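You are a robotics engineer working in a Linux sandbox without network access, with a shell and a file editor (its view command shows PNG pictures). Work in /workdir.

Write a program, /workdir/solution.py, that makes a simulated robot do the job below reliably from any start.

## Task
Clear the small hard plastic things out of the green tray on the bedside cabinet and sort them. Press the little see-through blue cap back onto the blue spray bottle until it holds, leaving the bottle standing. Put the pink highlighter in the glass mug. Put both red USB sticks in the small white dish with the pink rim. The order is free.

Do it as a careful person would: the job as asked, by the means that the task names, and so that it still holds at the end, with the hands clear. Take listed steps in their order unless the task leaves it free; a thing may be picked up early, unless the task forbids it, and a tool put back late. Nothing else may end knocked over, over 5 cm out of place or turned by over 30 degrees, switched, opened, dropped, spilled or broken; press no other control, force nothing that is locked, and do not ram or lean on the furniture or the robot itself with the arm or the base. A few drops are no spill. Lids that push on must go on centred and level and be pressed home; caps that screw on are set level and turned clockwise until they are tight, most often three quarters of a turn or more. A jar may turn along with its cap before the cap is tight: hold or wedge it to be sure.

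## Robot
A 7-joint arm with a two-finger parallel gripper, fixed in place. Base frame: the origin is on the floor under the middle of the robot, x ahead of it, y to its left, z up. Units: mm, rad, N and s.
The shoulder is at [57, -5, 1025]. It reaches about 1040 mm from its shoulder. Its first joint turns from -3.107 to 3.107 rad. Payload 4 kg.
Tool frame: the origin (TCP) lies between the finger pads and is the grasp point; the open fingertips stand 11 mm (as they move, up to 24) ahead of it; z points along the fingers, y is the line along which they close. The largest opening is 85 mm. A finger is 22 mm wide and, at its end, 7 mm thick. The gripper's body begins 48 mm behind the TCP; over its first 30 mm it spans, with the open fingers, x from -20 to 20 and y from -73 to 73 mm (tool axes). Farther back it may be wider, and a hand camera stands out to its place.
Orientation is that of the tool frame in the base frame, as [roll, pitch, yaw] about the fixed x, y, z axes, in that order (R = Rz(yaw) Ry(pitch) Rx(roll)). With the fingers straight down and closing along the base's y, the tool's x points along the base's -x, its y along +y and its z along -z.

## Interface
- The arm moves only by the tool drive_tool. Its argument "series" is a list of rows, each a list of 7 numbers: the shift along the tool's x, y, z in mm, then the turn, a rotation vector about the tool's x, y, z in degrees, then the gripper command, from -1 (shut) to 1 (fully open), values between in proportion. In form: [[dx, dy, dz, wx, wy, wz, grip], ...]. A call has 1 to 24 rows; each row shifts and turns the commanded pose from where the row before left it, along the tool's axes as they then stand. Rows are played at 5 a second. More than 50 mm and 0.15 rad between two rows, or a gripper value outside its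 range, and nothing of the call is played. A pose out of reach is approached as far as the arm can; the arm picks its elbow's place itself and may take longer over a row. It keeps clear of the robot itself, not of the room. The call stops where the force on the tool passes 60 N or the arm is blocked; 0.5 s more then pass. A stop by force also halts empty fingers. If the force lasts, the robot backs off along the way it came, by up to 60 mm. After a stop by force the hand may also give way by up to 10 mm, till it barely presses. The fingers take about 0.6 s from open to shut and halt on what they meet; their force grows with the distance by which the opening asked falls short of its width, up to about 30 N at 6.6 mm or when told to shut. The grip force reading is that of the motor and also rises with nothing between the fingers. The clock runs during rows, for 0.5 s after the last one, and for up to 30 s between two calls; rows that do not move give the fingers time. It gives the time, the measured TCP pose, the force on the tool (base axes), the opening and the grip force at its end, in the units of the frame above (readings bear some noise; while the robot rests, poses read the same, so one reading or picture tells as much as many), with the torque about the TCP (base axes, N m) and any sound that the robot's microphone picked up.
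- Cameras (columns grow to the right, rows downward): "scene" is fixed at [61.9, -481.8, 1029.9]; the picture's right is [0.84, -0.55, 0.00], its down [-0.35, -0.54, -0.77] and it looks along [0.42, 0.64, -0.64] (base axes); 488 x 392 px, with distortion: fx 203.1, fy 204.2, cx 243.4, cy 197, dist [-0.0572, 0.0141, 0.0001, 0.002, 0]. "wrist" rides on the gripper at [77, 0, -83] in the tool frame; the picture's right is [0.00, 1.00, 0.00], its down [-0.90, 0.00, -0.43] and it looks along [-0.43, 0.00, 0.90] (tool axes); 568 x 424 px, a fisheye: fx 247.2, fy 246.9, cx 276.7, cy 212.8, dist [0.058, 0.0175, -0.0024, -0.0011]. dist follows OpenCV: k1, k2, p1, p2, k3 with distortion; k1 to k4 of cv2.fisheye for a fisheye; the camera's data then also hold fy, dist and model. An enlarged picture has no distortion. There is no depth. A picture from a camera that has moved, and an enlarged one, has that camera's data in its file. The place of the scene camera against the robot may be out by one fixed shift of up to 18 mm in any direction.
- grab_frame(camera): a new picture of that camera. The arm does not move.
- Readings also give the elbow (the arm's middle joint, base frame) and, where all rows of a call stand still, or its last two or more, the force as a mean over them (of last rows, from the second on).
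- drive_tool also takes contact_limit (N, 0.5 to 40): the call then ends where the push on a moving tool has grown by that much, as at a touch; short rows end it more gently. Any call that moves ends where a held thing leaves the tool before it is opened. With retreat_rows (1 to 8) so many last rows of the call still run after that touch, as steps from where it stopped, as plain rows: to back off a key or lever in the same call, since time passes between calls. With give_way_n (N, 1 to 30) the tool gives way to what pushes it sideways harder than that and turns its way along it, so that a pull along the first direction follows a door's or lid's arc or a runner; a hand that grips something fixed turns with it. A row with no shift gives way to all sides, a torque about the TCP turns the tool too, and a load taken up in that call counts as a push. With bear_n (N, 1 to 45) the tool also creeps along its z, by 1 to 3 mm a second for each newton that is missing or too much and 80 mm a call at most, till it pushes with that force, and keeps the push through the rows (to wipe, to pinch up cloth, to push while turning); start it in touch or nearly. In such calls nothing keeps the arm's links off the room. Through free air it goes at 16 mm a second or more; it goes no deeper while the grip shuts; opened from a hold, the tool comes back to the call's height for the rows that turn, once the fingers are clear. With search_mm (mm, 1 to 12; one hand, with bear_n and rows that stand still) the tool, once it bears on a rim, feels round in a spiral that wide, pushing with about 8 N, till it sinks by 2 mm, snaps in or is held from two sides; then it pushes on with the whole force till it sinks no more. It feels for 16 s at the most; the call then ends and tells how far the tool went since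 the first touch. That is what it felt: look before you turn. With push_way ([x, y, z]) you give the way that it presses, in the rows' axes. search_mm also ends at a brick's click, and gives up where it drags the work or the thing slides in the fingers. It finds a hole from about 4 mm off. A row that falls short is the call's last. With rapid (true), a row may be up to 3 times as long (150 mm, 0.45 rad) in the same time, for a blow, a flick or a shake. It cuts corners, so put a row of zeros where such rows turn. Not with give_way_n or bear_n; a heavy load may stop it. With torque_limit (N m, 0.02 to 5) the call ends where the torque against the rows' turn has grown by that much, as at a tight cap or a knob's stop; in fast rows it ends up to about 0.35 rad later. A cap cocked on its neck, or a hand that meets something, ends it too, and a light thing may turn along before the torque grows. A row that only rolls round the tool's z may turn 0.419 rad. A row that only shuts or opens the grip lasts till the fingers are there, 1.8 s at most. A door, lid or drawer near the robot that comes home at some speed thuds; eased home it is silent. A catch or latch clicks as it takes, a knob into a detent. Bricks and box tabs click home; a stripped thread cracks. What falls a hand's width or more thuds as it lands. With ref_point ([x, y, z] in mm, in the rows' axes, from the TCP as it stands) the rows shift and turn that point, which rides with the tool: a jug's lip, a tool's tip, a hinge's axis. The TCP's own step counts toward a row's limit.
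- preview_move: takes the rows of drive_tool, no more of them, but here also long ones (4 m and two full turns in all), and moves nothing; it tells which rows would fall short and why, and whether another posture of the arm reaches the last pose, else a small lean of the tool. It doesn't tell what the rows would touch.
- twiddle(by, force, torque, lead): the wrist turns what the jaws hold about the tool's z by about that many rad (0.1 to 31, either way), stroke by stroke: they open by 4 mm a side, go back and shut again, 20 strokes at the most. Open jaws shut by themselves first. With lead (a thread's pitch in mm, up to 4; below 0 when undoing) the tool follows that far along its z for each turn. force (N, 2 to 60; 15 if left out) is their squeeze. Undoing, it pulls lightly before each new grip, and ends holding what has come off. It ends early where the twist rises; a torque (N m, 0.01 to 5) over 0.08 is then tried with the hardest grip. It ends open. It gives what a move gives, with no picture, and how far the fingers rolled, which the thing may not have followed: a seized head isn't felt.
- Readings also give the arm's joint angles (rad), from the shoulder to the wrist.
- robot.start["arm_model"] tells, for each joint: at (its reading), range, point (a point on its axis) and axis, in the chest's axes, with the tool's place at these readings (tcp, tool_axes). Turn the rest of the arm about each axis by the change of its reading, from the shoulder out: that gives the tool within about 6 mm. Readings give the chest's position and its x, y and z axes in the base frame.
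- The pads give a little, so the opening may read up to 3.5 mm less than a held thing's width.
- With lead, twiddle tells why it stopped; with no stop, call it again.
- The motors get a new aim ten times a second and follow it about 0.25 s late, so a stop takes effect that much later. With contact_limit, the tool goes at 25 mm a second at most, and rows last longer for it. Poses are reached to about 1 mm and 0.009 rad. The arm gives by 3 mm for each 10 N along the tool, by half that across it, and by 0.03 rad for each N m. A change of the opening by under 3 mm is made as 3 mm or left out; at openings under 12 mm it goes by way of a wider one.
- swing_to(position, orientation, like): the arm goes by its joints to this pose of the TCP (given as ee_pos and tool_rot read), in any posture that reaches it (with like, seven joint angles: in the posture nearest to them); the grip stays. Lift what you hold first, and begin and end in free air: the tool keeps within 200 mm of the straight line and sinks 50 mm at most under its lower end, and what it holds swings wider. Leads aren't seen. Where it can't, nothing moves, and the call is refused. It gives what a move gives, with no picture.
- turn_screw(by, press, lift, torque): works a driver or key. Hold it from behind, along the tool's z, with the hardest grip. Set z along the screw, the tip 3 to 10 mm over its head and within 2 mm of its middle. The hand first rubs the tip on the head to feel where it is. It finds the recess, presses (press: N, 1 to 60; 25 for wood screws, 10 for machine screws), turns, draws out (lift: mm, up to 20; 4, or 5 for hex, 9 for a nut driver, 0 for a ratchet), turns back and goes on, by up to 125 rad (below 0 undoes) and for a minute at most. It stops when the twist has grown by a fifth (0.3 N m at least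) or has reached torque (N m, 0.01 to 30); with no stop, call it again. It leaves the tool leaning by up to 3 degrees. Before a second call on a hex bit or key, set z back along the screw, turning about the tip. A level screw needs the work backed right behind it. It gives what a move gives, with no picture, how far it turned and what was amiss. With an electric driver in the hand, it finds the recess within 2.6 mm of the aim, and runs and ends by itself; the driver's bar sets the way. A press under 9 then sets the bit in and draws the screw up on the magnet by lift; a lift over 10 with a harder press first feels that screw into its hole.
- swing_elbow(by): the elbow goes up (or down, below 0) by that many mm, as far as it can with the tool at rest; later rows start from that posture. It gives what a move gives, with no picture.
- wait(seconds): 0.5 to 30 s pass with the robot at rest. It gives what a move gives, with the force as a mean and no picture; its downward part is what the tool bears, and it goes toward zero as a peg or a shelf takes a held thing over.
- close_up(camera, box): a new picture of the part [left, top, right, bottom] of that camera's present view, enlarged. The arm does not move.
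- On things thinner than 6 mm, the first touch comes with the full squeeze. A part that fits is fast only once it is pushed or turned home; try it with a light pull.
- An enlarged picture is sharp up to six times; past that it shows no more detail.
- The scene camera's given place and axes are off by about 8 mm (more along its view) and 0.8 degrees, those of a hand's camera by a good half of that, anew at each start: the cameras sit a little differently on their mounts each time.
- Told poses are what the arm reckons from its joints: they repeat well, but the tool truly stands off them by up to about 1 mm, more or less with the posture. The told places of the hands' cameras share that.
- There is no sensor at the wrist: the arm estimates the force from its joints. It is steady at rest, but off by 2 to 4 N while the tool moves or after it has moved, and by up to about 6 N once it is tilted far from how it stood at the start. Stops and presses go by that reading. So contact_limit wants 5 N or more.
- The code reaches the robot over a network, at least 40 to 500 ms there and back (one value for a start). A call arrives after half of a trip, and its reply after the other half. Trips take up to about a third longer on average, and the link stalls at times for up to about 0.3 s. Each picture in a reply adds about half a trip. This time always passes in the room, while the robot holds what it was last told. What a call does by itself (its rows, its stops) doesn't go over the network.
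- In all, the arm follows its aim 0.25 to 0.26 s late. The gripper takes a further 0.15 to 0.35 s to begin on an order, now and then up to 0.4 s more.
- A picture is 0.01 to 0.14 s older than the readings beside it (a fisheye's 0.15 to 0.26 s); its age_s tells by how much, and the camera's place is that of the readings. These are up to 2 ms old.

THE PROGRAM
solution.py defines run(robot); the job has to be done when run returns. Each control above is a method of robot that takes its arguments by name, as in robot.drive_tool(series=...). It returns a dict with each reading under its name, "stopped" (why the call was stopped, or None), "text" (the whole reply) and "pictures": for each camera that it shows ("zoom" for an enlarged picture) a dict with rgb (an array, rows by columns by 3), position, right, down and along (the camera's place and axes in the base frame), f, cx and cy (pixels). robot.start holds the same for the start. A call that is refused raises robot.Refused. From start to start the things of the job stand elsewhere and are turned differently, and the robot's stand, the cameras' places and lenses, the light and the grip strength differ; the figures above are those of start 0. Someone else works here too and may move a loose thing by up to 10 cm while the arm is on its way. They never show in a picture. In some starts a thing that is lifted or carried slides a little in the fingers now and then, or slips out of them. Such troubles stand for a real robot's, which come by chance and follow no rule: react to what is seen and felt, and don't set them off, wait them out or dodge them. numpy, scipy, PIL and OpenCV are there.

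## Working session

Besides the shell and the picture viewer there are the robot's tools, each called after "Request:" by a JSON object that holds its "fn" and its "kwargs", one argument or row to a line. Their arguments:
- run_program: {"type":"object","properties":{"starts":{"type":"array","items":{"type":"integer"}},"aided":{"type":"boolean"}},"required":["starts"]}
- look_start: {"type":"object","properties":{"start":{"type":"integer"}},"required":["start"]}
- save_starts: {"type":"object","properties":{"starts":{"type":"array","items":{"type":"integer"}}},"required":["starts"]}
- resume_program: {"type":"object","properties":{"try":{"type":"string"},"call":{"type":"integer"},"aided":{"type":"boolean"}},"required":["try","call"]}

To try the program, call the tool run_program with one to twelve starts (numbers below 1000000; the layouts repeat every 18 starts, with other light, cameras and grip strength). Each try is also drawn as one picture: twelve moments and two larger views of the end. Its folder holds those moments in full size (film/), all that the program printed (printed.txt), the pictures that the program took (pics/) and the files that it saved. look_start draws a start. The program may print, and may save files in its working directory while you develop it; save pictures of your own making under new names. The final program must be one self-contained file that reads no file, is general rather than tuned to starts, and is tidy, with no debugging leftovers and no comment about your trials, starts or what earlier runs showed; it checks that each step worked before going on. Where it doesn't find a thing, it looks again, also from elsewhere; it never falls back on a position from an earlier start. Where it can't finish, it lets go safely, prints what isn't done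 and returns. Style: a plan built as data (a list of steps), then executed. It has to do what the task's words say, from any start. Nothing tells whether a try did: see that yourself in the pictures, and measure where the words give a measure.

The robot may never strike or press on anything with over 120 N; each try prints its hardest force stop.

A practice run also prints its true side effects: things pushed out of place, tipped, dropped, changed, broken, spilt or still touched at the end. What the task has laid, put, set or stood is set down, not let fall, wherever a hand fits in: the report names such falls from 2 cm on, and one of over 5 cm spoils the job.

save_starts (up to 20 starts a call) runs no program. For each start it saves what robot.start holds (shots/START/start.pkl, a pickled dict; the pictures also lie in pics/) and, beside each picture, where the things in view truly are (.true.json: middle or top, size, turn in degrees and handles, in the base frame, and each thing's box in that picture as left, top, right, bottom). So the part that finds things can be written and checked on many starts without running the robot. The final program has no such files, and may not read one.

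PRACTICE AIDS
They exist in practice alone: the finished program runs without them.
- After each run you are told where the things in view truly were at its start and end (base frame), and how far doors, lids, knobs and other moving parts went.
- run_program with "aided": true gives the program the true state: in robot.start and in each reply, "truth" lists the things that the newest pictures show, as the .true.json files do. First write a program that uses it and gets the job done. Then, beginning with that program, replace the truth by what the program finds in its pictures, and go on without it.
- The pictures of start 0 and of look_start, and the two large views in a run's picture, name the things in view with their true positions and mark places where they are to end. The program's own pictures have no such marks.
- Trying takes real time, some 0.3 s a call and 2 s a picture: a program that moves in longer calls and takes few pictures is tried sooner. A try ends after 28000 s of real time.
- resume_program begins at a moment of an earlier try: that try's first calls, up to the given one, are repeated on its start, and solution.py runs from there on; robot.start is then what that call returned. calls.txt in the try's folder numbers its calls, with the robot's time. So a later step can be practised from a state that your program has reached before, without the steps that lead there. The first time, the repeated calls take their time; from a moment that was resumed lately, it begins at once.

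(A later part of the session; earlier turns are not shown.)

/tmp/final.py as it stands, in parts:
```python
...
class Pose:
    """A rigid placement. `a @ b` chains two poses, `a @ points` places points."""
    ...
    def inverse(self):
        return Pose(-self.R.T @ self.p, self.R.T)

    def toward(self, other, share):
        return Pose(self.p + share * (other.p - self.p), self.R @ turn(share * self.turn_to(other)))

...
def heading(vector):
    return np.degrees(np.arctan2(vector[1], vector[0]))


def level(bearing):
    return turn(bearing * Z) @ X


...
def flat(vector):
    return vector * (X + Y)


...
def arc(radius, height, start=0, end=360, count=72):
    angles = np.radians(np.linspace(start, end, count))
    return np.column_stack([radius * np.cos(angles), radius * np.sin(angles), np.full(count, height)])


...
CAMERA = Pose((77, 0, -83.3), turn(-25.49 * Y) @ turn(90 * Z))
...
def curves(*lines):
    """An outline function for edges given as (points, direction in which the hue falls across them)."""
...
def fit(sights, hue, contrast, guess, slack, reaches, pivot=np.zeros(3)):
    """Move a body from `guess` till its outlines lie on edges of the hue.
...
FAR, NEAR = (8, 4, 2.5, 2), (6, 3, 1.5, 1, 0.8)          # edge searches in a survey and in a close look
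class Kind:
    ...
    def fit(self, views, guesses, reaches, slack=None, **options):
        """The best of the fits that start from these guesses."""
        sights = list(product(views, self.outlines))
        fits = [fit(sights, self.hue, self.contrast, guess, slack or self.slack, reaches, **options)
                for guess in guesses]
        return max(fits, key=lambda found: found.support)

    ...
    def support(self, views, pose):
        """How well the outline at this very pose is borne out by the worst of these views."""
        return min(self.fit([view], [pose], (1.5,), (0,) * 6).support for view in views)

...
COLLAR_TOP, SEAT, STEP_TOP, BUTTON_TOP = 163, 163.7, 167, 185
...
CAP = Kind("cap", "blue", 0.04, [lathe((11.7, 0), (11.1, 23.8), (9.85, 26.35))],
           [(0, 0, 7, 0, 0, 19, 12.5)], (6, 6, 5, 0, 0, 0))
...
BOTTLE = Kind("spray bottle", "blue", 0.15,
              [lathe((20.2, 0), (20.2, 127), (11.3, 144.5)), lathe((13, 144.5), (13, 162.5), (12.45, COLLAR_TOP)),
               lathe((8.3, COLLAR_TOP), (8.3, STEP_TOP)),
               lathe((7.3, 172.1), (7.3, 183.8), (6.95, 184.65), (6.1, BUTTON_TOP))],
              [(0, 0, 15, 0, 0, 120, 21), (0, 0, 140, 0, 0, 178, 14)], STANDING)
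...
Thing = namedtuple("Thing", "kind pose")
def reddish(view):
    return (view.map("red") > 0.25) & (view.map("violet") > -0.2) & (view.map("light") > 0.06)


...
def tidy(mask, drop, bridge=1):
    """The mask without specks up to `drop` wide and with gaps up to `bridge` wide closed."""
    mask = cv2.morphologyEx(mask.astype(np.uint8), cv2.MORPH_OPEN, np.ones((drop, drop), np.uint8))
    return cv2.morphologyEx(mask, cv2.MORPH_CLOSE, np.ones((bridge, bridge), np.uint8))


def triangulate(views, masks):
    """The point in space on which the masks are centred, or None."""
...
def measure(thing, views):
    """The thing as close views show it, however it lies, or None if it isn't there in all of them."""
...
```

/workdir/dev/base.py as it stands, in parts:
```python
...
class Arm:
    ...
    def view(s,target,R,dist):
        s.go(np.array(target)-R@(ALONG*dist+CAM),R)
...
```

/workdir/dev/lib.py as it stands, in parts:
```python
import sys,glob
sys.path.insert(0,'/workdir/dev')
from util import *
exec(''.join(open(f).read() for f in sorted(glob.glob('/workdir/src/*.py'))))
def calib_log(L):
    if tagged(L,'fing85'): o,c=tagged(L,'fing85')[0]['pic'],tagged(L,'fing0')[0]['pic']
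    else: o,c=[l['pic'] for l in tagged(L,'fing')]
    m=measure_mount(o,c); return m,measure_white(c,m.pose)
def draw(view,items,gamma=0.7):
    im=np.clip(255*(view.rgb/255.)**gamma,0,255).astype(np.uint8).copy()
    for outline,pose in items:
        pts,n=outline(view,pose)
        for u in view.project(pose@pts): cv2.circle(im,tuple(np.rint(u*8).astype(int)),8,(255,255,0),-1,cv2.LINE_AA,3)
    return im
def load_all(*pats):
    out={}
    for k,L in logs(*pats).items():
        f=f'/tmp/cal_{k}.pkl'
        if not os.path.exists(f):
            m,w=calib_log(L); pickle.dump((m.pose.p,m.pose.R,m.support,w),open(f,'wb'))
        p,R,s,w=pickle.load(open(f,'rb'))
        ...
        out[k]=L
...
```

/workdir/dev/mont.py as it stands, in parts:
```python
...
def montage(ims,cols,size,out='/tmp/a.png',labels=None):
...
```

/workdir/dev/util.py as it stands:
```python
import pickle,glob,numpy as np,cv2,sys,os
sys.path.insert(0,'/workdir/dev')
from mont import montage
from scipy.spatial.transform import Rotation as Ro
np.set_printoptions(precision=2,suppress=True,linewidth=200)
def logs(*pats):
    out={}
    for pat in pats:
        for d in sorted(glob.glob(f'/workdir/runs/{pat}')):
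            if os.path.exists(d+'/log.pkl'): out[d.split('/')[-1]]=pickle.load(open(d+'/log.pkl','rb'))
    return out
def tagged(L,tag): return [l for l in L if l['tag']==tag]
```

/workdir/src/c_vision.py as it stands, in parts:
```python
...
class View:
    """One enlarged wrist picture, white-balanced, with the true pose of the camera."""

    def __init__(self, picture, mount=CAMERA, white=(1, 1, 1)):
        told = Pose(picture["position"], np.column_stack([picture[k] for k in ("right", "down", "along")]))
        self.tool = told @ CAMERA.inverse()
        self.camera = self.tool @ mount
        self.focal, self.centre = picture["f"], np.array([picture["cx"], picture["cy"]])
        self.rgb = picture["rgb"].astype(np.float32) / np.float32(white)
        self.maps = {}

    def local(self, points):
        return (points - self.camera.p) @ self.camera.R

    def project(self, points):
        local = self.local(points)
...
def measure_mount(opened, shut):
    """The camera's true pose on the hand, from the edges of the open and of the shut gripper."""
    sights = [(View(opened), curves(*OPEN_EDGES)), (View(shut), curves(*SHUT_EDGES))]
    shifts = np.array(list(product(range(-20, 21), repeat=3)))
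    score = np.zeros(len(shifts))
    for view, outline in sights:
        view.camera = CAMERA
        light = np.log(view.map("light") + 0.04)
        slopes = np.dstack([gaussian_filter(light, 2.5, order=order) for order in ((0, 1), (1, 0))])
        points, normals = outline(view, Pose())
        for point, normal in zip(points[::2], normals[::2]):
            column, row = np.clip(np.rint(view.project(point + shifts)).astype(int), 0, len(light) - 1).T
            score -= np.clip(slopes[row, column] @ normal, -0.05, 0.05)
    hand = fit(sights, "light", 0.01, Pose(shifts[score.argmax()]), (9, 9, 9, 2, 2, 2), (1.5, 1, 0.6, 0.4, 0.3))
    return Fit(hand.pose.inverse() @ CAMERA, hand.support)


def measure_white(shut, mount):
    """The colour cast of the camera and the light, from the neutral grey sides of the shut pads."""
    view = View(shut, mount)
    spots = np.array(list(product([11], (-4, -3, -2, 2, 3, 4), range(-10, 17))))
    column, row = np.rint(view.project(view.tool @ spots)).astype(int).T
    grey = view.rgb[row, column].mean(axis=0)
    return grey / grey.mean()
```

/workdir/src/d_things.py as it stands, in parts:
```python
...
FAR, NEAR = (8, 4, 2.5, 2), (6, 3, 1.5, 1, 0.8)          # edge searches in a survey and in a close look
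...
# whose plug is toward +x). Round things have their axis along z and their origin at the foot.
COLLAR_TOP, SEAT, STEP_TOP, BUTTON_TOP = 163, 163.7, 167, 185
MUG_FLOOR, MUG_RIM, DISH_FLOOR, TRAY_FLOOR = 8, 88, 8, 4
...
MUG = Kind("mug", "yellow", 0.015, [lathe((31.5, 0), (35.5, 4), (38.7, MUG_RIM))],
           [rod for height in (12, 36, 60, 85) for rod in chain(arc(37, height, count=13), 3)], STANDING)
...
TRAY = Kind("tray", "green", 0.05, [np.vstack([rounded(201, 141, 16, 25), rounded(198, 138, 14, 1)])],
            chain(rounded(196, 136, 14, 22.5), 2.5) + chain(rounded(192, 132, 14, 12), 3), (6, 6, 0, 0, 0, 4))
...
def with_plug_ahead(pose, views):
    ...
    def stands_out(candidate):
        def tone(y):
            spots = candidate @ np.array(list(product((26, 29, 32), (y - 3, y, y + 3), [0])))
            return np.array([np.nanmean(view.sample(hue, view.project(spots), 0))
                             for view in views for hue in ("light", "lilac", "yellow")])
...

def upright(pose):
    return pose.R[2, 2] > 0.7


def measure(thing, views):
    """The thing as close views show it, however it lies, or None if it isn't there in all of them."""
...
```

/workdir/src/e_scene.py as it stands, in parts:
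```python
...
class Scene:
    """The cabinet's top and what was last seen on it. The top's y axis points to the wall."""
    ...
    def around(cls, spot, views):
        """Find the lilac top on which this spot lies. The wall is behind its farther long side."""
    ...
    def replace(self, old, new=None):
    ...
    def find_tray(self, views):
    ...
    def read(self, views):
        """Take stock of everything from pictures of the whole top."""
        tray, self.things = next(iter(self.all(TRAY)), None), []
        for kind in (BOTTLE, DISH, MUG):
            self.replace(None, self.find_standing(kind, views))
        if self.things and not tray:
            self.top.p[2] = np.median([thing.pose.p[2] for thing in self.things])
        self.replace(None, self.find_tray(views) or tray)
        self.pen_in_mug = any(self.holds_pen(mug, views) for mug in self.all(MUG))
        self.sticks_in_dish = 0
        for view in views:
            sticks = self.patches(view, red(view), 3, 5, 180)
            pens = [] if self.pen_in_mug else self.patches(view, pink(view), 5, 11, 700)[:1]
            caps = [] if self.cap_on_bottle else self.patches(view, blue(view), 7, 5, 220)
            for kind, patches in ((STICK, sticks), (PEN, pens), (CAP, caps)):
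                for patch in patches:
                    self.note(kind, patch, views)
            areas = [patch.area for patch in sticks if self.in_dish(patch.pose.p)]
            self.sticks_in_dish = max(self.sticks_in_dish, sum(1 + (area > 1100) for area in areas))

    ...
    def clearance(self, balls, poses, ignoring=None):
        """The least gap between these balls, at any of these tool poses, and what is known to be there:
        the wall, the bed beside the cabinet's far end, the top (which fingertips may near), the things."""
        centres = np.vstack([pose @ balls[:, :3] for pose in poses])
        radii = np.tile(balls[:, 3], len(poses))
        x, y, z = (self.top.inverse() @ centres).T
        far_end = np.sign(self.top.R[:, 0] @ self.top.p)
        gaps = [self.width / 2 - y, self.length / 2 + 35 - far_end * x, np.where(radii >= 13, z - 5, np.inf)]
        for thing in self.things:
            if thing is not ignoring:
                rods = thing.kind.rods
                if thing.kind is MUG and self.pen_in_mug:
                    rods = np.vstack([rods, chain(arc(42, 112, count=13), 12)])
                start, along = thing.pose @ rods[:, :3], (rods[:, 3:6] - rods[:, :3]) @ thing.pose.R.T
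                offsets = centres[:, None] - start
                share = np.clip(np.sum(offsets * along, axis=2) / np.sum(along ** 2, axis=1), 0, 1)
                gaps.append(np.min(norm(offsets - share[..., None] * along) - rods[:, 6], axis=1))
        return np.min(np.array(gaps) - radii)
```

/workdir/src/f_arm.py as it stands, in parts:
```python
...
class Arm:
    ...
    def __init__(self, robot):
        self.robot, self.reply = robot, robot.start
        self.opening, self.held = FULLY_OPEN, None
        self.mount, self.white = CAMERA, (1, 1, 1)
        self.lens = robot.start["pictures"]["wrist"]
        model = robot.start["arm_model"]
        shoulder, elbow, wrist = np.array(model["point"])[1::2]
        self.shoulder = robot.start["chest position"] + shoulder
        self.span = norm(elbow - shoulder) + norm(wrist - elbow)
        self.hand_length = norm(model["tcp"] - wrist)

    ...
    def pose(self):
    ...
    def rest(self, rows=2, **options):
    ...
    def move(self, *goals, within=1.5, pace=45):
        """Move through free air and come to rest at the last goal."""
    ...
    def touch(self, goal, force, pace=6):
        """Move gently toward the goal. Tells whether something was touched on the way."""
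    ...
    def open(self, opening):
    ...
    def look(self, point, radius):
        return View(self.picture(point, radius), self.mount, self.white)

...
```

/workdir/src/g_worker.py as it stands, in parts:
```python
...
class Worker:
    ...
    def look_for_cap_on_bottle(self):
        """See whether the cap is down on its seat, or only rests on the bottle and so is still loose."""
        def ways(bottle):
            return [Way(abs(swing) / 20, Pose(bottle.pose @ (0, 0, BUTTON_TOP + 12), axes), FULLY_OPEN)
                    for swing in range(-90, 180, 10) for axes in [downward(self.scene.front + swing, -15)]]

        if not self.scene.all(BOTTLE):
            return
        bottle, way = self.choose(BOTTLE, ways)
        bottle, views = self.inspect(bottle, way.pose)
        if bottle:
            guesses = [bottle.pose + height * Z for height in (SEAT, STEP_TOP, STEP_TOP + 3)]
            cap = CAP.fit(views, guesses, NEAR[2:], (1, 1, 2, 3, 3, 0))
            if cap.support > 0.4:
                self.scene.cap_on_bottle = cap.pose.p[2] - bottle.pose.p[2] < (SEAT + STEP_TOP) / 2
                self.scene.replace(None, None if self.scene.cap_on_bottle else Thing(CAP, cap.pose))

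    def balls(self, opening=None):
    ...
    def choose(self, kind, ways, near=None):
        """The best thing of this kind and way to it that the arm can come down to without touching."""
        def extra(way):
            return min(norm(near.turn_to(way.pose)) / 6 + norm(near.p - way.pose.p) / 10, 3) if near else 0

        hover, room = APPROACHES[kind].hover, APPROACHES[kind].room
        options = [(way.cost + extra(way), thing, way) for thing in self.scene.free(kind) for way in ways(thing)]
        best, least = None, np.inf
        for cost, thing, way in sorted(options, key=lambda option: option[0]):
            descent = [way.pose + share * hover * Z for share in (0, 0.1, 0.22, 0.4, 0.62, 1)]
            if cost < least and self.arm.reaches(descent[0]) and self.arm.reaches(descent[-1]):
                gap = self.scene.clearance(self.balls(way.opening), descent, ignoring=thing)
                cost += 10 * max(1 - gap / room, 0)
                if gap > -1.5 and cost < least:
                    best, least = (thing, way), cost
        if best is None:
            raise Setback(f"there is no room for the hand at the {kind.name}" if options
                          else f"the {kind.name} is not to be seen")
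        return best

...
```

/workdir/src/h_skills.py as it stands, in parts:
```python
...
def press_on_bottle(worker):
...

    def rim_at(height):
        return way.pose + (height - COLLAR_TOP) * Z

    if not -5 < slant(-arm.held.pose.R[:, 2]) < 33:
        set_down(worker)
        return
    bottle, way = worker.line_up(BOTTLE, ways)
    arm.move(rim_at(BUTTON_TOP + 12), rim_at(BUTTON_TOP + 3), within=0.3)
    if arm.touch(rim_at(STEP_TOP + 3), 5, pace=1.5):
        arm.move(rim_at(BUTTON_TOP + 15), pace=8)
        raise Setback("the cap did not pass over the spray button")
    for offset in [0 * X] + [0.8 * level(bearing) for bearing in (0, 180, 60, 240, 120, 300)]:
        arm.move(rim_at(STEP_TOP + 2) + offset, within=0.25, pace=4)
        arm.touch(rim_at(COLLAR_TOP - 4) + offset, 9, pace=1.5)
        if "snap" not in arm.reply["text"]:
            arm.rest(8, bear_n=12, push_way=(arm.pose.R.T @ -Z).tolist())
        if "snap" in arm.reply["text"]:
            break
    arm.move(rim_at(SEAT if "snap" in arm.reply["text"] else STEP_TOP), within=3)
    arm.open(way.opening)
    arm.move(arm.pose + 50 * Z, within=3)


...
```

```bash
cd /workdir; python3 - <<'E'
def sub(f,a,b):
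    s=open(f).read(); assert a in s,(f,a); open(f,'w').write(s.replace(a,b,1))
sub('src/c_vision.py','''    """One enlarged wrist picture, white-balanced, with the true pose of the camera."""

    def __init__(self, picture, mount=CAMERA, white=(1, 1, 1)):
        told = Pose(picture["position"], np.column_stack([picture[k] for k in ("right", "down", "along")]))
        self.tool = told @ CAMERA.inverse()
        self.camera = self.tool @ mount
''','''    """One enlarged wrist picture, white-balanced, with the poses of the tool and of the camera."""

    def __init__(self, picture, tool=Pose(), mount=CAMERA, white=(1, 1, 1)):
        self.tool, self.camera = tool, tool @ mount
''')
sub('src/c_vision.py','''        view.camera = CAMERA
''','')
sub('src/c_vision.py','view = View(shut, mount)','view = View(shut, mount=mount)')
sub('src/c_vision.py','view.project(view.tool @ spots)','view.project(spots)')
sub('src/f_arm.py','''        return View(self.picture(point, radius), self.mount, self.white)''','''        """A view of that ball. The tool's pose is taken from the picture's data, which are the steadier."""
        picture = self.picture(point, radius)
        told = Pose(picture["position"], np.column_stack([picture[axis] for axis in ("right", "down", "along")]))
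        self.looks += 1
        self.told_mount = self.told_mount.toward(self.pose.inverse() @ told, 1 / self.looks)
        return View(picture, told @ self.told_mount.inverse(), self.mount, self.white)''')
sub('src/f_arm.py','''        self.lens = robot''','''        self.told_mount, self.looks = CAMERA, 0
        self.lens = robot''')
E
cat >> dev/lib.py <<'E'
def run_views(d):
    L=pickle.load(open(f'/workdir/runs/{d}/log.pkl','rb')); m=tagged(L,'mount')[-1]; V={}; tm=CAMERA; k=0
    for l in tagged(L,'pic'):
        p=l['pic']; told=Pose(p['position'],np.column_stack([p[a] for a in ('right','down','along')]))
        T=Pose(l['r']['ee_pos'],Rotation.from_euler('xyz',l['r']['tool_rot']).as_matrix()); k+=1
        tm=tm.toward(T.inverse()@told,1/k)
        V[l['n']]=View(p,told@tm.inverse(),Pose(m['p'],m['R']),m['white']); V[l['n']].truth=l['truth']; V[l['n']].why=[s for s in l['stack'] if s not in ('look','picture','new','g','look_down')][-1]
    return L,V
def run_scene(V):
    vs=[v for v in V.values() if v.why=='find_cabinet'][-4:]
    spot=triangulate(vs[:2],[tidy(reddish(v),2) for v in vs[:2]])
    return Scene.around(spot-11*Z,vs[2:])
E
cat > /tmp/t5.py <<'E'
import sys; sys.path.insert(0,'/workdir/dev')
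from lib import *
for d in ('013_start6','013_start3','013_start7','013_start9'):
    L,V=run_views(d); sc=run_scene(V)
    print(d,sc.top.p,sc.length,sc.width,sc.front)
    sc.read([V[16],V[18]]); print([(t.kind.name[:4],t.pose.p.round(),(sc.top.inverse()@t.pose.p).round()) for t in sc.things][:4])
    if d=='013_start6': montage([V[n].rgb.clip(0,255).astype(np.uint8) for n in (12,14,16,18)],4,400)
E
python3 /tmp/t5.py
```

```text
013_start6 [691.83   1.71 469.46] 483.6610412597656 377.594970703125 -135.0000038146973
[('spra', array([722., 205., 470.]), array([-122.,  165.,   -1.])), ('dish', array([498.,  55., 474.]), array([-174.,  -99.,    3.])), ('mug', array([772., 154., 470.]), array([-51., 165.,   0.])), ('tray', array([ 713., -149.,  470.]), array([121., -91.,  -0.]))]
013_start3 [690.19  68.28 473.86] 477.2970886230469 375.47369384765625 -135.00000000000003
[('spra', array([709., 280., 469.]), array([-136.,  163.,   -2.])), ('dish', array([527., 122., 473.]), array([-154.,  -77.,    1.])), ('mug', array([749., 197., 472.]), array([-50., 133.,   0.])), ('tray', array([712., -77., 472.]), array([119., -87.,  -0.]))]
013_start7 [658.4   36.37 474.88] 479.41839599609375 375.47369384765625 -135.00000000000003
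[('spra', array([674., 245., 472.]), array([-136.,  159.,   -2.])), ('dish', array([491.,  77., 474.]), array([-148.,  -90.,    0.])), ('mug', array([714., 163., 475.]), array([-50., 129.,   0.])), ('tray', array([ 679., -109.,  474.]), array([117., -88.,  -0.]))]
013_start9 [728.98  36.26 473.41] 479.4183349609375 371.2311096191406 -134.9999809265137
[('spra', array([554., 168., 471.]), array([-217.,  -30.,   -1.])), ('dish', array([592.,   6., 474.]), array([ -75., -118.,    3.])), ('mug', array([784., 162., 471.]), array([-50., 128.,   0.])), ('tray', array([ 749., -114.,  471.]), array([120., -92.,  -0.]))]
```

View /tmp/a.png

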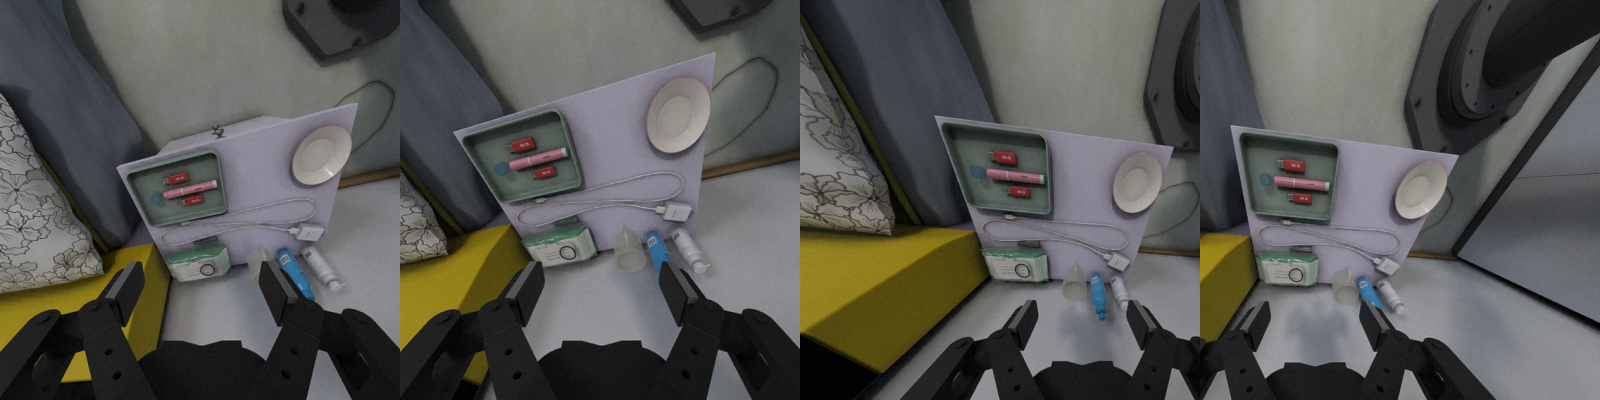

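```bash
cd /workdir; cat > /tmp/t6.py <<'E'
import sys; sys.path.insert(0,'/workdir/dev')
from lib import *
ims=[]
for d,ns,p in (('013_start9',(151,153),(556.5,168,471.6)),('013_start3',(137,139),(710,280,471.6)),('013_start3',(155,157),(710,280,471.6)),('013_start7',(142,144),(675,245,471.6))):
    L,V=run_views(d); vs=[V[n] for n in ns]
    f=BOTTLE.fit(vs,[Pose(p)],NEAR); print(d,f.pose.p-p,f.support,[BOTTLE.support([v],f.pose) for v in vs])
    for h in (SEAT,STEP_TOP):
        c=CAP.fit(vs,[f.pose+h*Z],NEAR[2:],(1,1,2,3,3,0)); print('   cap',c.pose.p-f.pose.p,c.support)
    for v in vs: ims.append(draw(v,[(BOTTLE.outlines[0],Pose(p)),(CAP.outlines[0],Pose(p)+SEAT*Z)]))
montage(ims,4,420)
E
python3 /tmp/t6.py
```

```text
013_start9 [-0.17 -0.26  0.79] 0.7045454545454546 [np.float64(0.8068181818181818), np.float64(0.7752808988764045)]
   cap [ -0.59  -0.82 163.51] 0.4979253112033195
   cap [  0.35   0.37 168.66] 0.2572614107883817
013_start3 [-0.38  0.08  0.5 ] 0.7325581395348837 [np.float64(0.8023255813953488), np.float64(0.8160919540229885)]
   cap [ -0.43  -0.53 163.39] 0.42323651452282157
   cap [  0.87   1.06 163.61] 0.3775933609958506
013_start3 [-0.43  0.07  0.53] 0.7423312883435583 [np.float64(0.8292682926829268), np.float64(0.8170731707317073)]
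   cap [ -0.78  -1.21 163.66] 0.49377593360995853
   cap [  0.85   1.19 163.51] 0.3941908713692946
013_start7 [0.09 0.71 0.54] 0.6566265060240963 [np.float64(0.8214285714285714), np.float64(0.6506024096385542)]
   cap [ -0.79  -0.52 163.64] 0.43983402489626555
   cap [  0.17   0.3  168.66] 0.26556016597510373
```

View /tmp/a.png

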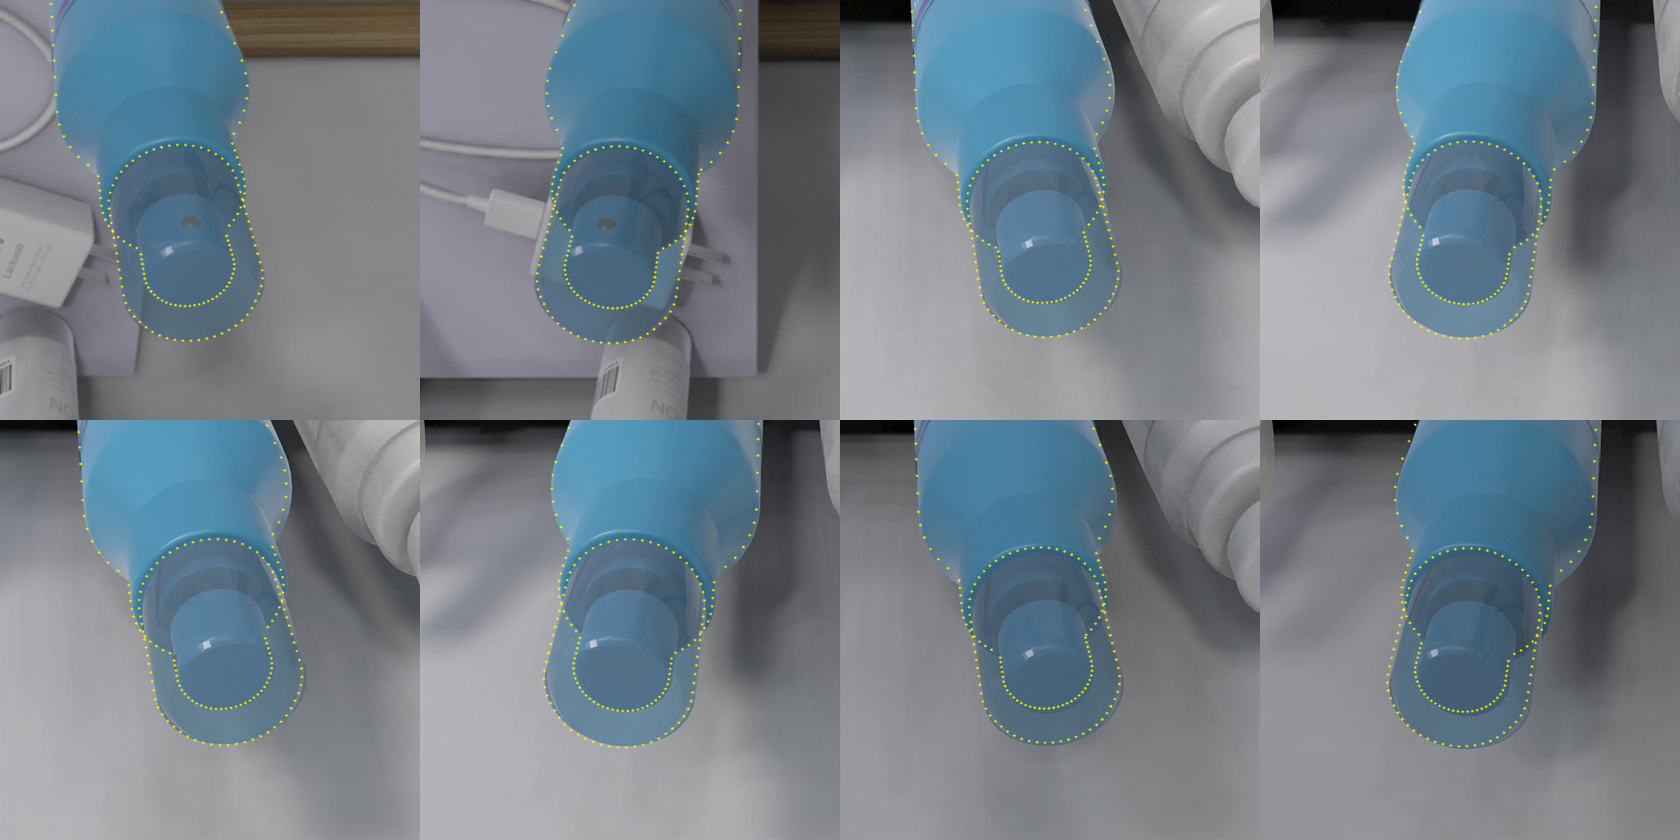

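```bash
cd /workdir; cat > /tmp/t6.py <<'E'
import sys; sys.path.insert(0,'/workdir/dev')
from lib import *
def cap_height(bottle, views):
    far = heading(bottle.p - views[0].camera.p)
    span = far - 70, far + 70, 30
    edge = curves((arc(10.6, 25.3, *span), arc(1, 0, *span)))
    found = fit([(view, edge) for view in views], CAP.hue, CAP.contrast, bottle + (SEAT+2) * Z, (0, 0, 6, 0,0,0), (3, 2, 1.5))
    return (found.pose.p[2]-bottle.p[2]).round(1), round(found.support,2)
for d,ns,p in (('013_start9',(151,153),(556.5,168,471.6)),('013_start3',(137,139),(710,280,471.6)),('013_start3',(155,157),(710,280,471.6)),('013_start7',(142,144),(675,245,471.6)),('013_start7',(118,120),(675,245,471.6)),('013_start3',(111,113),(710,280,471.6)),('013_start9',(114,116),(556.5,168,471.6))):
    L,V=run_views(d); vs=[V[n] for n in ns]
    for off in ((0,0,0),(-2.5,.5,5.3),(6,6,0),(5,5,3),(-5,-5,-3)):
        t=measure(Thing(BOTTLE,Pose(p)+off),vs)
        print(d,off,t and (t.pose.p-p,cap_height(t.pose,vs),cap_height(t.pose+-3.3*Z,vs)))
E
python3 /tmp/t6.py
```

```text
013_start9 (0, 0, 0) (array([-0.17, -0.26,  0.79]), (np.float64(163.4), np.float64(0.95)), (np.float64(166.7), np.float64(0.95)))
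013_start9 (-2.5, 0.5, 5.3) None
013_start9 (6, 6, 0) (array([-0.18, -0.26,  0.79]), (np.float64(163.4), np.float64(0.95)), (np.float64(166.7), np.float64(0.95)))
013_start9 (5, 5, 3) (array([-0.22, -0.3 ,  0.87]), (np.float64(163.4), np.float64(0.97)), (np.float64(166.7), np.float64(0.97)))
013_start9 (-5, -5, -3) (array([-0.14, -0.22,  0.72]), (np.float64(163.4), np.float64(0.95)), (np.float64(166.7), np.float64(0.95)))
013_start3 (0, 0, 0) (array([-0.38,  0.08,  0.5 ]), (np.float64(163.4), np.float64(0.98)), (np.float64(166.7), np.float64(0.98)))
013_start3 (-2.5, 0.5, 5.3) None
013_start3 (6, 6, 0) (array([-0.38,  0.07,  0.5 ]), (np.float64(163.4), np.float64(0.98)), (np.float64(166.7), np.float64(0.98)))
013_start3 (5, 5, 3) (array([-0.44,  0.02,  0.61]), (np.float64(163.4), np.float64(0.98)), (np.float64(166.7), np.float64(0.98)))
013_start3 (-5, -5, -3) (array([-0.32,  0.13,  0.39]), (np.float64(163.5), np.float64(0.98)), (np.float64(166.8), np.float64(0.98)))
013_start3 (0, 0, 0) (array([-0.43,  0.07,  0.53]), (np.float64(163.4), np.float64(0.98)), (np.float64(166.7), np.float64(0.98)))
013_start3 (-2.5, 0.5, 5.3) None
013_start3 (6, 6, 0) (array([-0.44,  0.07,  0.53]), (np.float64(163.4), np.float64(0.98)), (np.float64(166.7), np.float64(0.98)))
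013_start3 (5, 5, 3) (array([-0.48,  0.02,  0.62]), (np.float64(163.4), np.float64(0.98)), (np.float64(166.7), np.float64(0.98)))
013_start3 (-5, -5, -3) (array([-0.39,  0.12,  0.43]), (np.float64(163.4), np.float64(0.98)), (np.float64(166.7), np.float64(0.98)))
013_start7 (0, 0, 0) (array([0.09, 0.71, 0.54]), (np.float64(163.4), np.float64(0.98)), (np.float64(166.7), np.float64(0.98)))
013_start7 (-2.5, 0.5, 5.3) None
013_start7 (6, 6, 0) (array([0.09, 0.71, 0.54]), (np.float64(163.4), np.float64(0.98)), (np.float64(166.7), np.float64(0.98)))
013_start7 (5, 5, 3) (array([0.03, 0.66, 0.65]), (np.float64(163.4), np.float64(0.98)), (np.float64(166.7), np.float64(0.98)))
013_start7 (-5, -5, -3) (array([0.16, 0.77, 0.42]), (np.float64(163.5), np.float64(0.98)), (np.float64(166.8), np.float64(0.98)))
013_start7 (0, 0, 0) (array([-0.69,  0.12,  0.55]), (np.float64(165.7), np.float64(0.0)), (np.float64(165.7), np.float64(0.0)))
013_start7 (-2.5, 0.5, 5.3) (array([-0.77,  0.04,  0.7 ]), (np.float64(165.7), np.float64(0.0)), (np.float64(165.7), np.float64(0.0)))
013_start7 (6, 6, 0) (array([-0.68,  0.13,  0.55]), (np.float64(165.7), np.float64(0.0)), (np.float64(165.7), np.float64(0.0)))
013_start7 (5, 5, 3) (array([-0.73,  0.08,  0.63]), (np.float64(165.7), np.float64(0.0)), (np.float64(165.7), np.float64(0.0)))
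013_start7 (-5, -5, -3) (array([-0.64,  0.17,  0.47]), (np.float64(165.7), np.float64(0.0)), (np.float64(165.7), np.float64(0.0)))
013_start3 (0, 0, 0) (array([-0.9 , -0.39,  0.97]), (np.float64(167.9), np.float64(0.1)), (np.float64(171.1), np.float64(0.08)))
013_start3 (-2.5, 0.5, 5.3) (array([-0.96, -0.45,  1.17]), (np.float64(167.8), np.float64(0.1)), (np.float64(170.9), np.float64(0.08)))
013_start3 (6, 6, 0) (array([-0.89, -0.39,  0.97]), (np.float64(167.9), np.float64(0.1)), (np.float64(171.1), np.float64(0.08)))
013_start3 (5, 5, 3) (array([-0.93, -0.42,  1.09]), (np.float64(167.8), np.float64(0.1)), (np.float64(170.9), np.float64(0.08)))
013_start3 (-5, -5, -3) (array([-0.87, -0.37,  0.83]), (np.float64(168.0), np.float64(0.1)), (np.float64(171.0), np.float64(0.1)))
013_start9 (0, 0, 0) (array([-0.44, -0.6 ,  0.71]), (np.float64(164.8), np.float64(0.07)), (np.float64(168.0), np.float64(0.07)))
013_start9 (-2.5, 0.5, 5.3) (array([-0.49, -0.66,  0.81]), (np.float64(164.7), np.float64(0.07)), (np.float64(168.0), np.float64(0.07)))
013_start9 (6, 6, 0) (array([-0.44, -0.6 ,  0.71]), (np.float64(164.8), np.float64(0.07)), (np.float64(168.0), np.float64(0.07)))
013_start9 (5, 5, 3) (array([-0.47, -0.63,  0.75]), (np.float64(164.8), np.float64(0.07)), (np.float64(168.0), np.float64(0.07)))
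013_start9 (-5, -5, -3) (array([-0.41, -0.57,  0.66]), (np.float64(164.8), np.float64(0.07)), (np.float64(168.0), np.float64(0.07)))
```

```bash
cd /workdir; python3 - <<'E'
def sub(f,a,b):
    s=open(f).read(); assert a in s,(f,a); open(f,'w').write(s.replace(a,b,1))
sub('src/d_things.py','''def upright(pose):
    return pose.R[2, 2] > 0.7


''','''def cap_height(bottle, views):
    """How high up the bottle at this pose the rim of a cap is, going by the cap's top; None if there is no cap."""
    far = heading(bottle.p - views[0].camera.p)
    span = far - 70, far + 70, 30
    edge = curves((arc(10.6, 25.3, *span), arc(1, 0, *span)))
    found = fit(list(product(views, [edge])), CAP.hue, CAP.contrast, bottle + STEP_TOP * Z, (0, 0, 6, 0, 0, 0), FAR[1:])
    return found.pose.p[2] - bottle.p[2] if found.support > 0.5 else None


''')
sub('src/d_things.py','163, 163.7, 167, 185','163, 163.4, 167, 185')
sub('src/g_worker.py','''        if bottle:
            guesses = [bottle.pose + height * Z for height in (SEAT, STEP_TOP, STEP_TOP + 3)]
            cap = CAP.fit(views, guesses, NEAR[2:], (1, 1, 2, 3, 3, 0))
            if cap.support > 0.4:
                self.scene.cap_on_bottle = cap.pose.p[2] - bottle.pose.p[2] < (SEAT + STEP_TOP) / 2
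                self.scene.replace(None, None if self.scene.cap_on_bottle else Thing(CAP, cap.pose))
''','''        height = bottle and cap_height(bottle.pose, views)
        if height and abs(height - SEAT) < 1.2:
            self.scene.cap_on_bottle = True
        elif height and height > SEAT:
            self.scene.replace(None, Thing(CAP, bottle.pose + height * Z))
''')
sub('src/g_worker.py','descent, ignoring=thing)','descent, None if kind in (MUG, TRAY) else thing)')
sub('src/e_scene.py','''        self.replace(None, self.find_tray(views) or tray)
''','''        self.things = [Thing(kind, Pose(flat(pose.p) + self.top.p[2] * Z)) for kind, pose in self.things]
        self.replace(None, self.find_tray(views) or tray)
''')
sub('src/e_scene.py','gaps = [self.width / 2 - y,','gaps = [self.width / 2 + 18 - y,')
sub('src/h_skills.py','''rim_at(BUTTON_TOP + 3), within=0.3)''','''rim_at(BUTTON_TOP + 3), within=0.6)''')
sub('src/h_skills.py','''    for offset in [0 * X] + [0.8 * level(bearing) for bearing in (0, 180, 60, 240, 120, 300)]:
        arm.move(rim_at(STEP_TOP + 2) + offset, within=0.25, pace=4)
        arm.touch(rim_at(COLLAR_TOP - 4) + offset, 9, pace=1.5)
        if "snap" not in arm.reply["text"]:
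            arm.rest(8, bear_n=12, push_way=(arm.pose.R.T @ -Z).tolist())
        if "snap" in arm.reply["text"]:
            break
    arm.move(rim_at(SEAT if "snap" in arm.reply["text"] else STEP_TOP), within=3)
''','''    for offset in [0 * X] * 2 + [0.8 * level(bearing) for bearing in (0, 180, 60, 240, 120, 300)]:
        arm.move(rim_at(STEP_TOP + 1.5) + offset, within=0.5, pace=4)
        arm.touch(rim_at(COLLAR_TOP - 4) + offset, 9, pace=1.5)
        if "snap" not in arm.reply["text"]:
            arm.rest(8, bear_n=12, push_way=(arm.pose.R.T @ -Z).tolist())
        snapped = "snap" in arm.reply["text"]
        arm.move(rim_at(SEAT + 2 if snapped else STEP_TOP + 4), within=4, pace=4)
        if snapped:
            break
    else:
        arm.touch(rim_at(SEAT), 5, pace=1.5)
''')
E
grep -n "miss > 4" src/f_arm.py; dev/build.sh
```

```text
67:        if miss > 4 or askew > 4:
1232 solution.py
```

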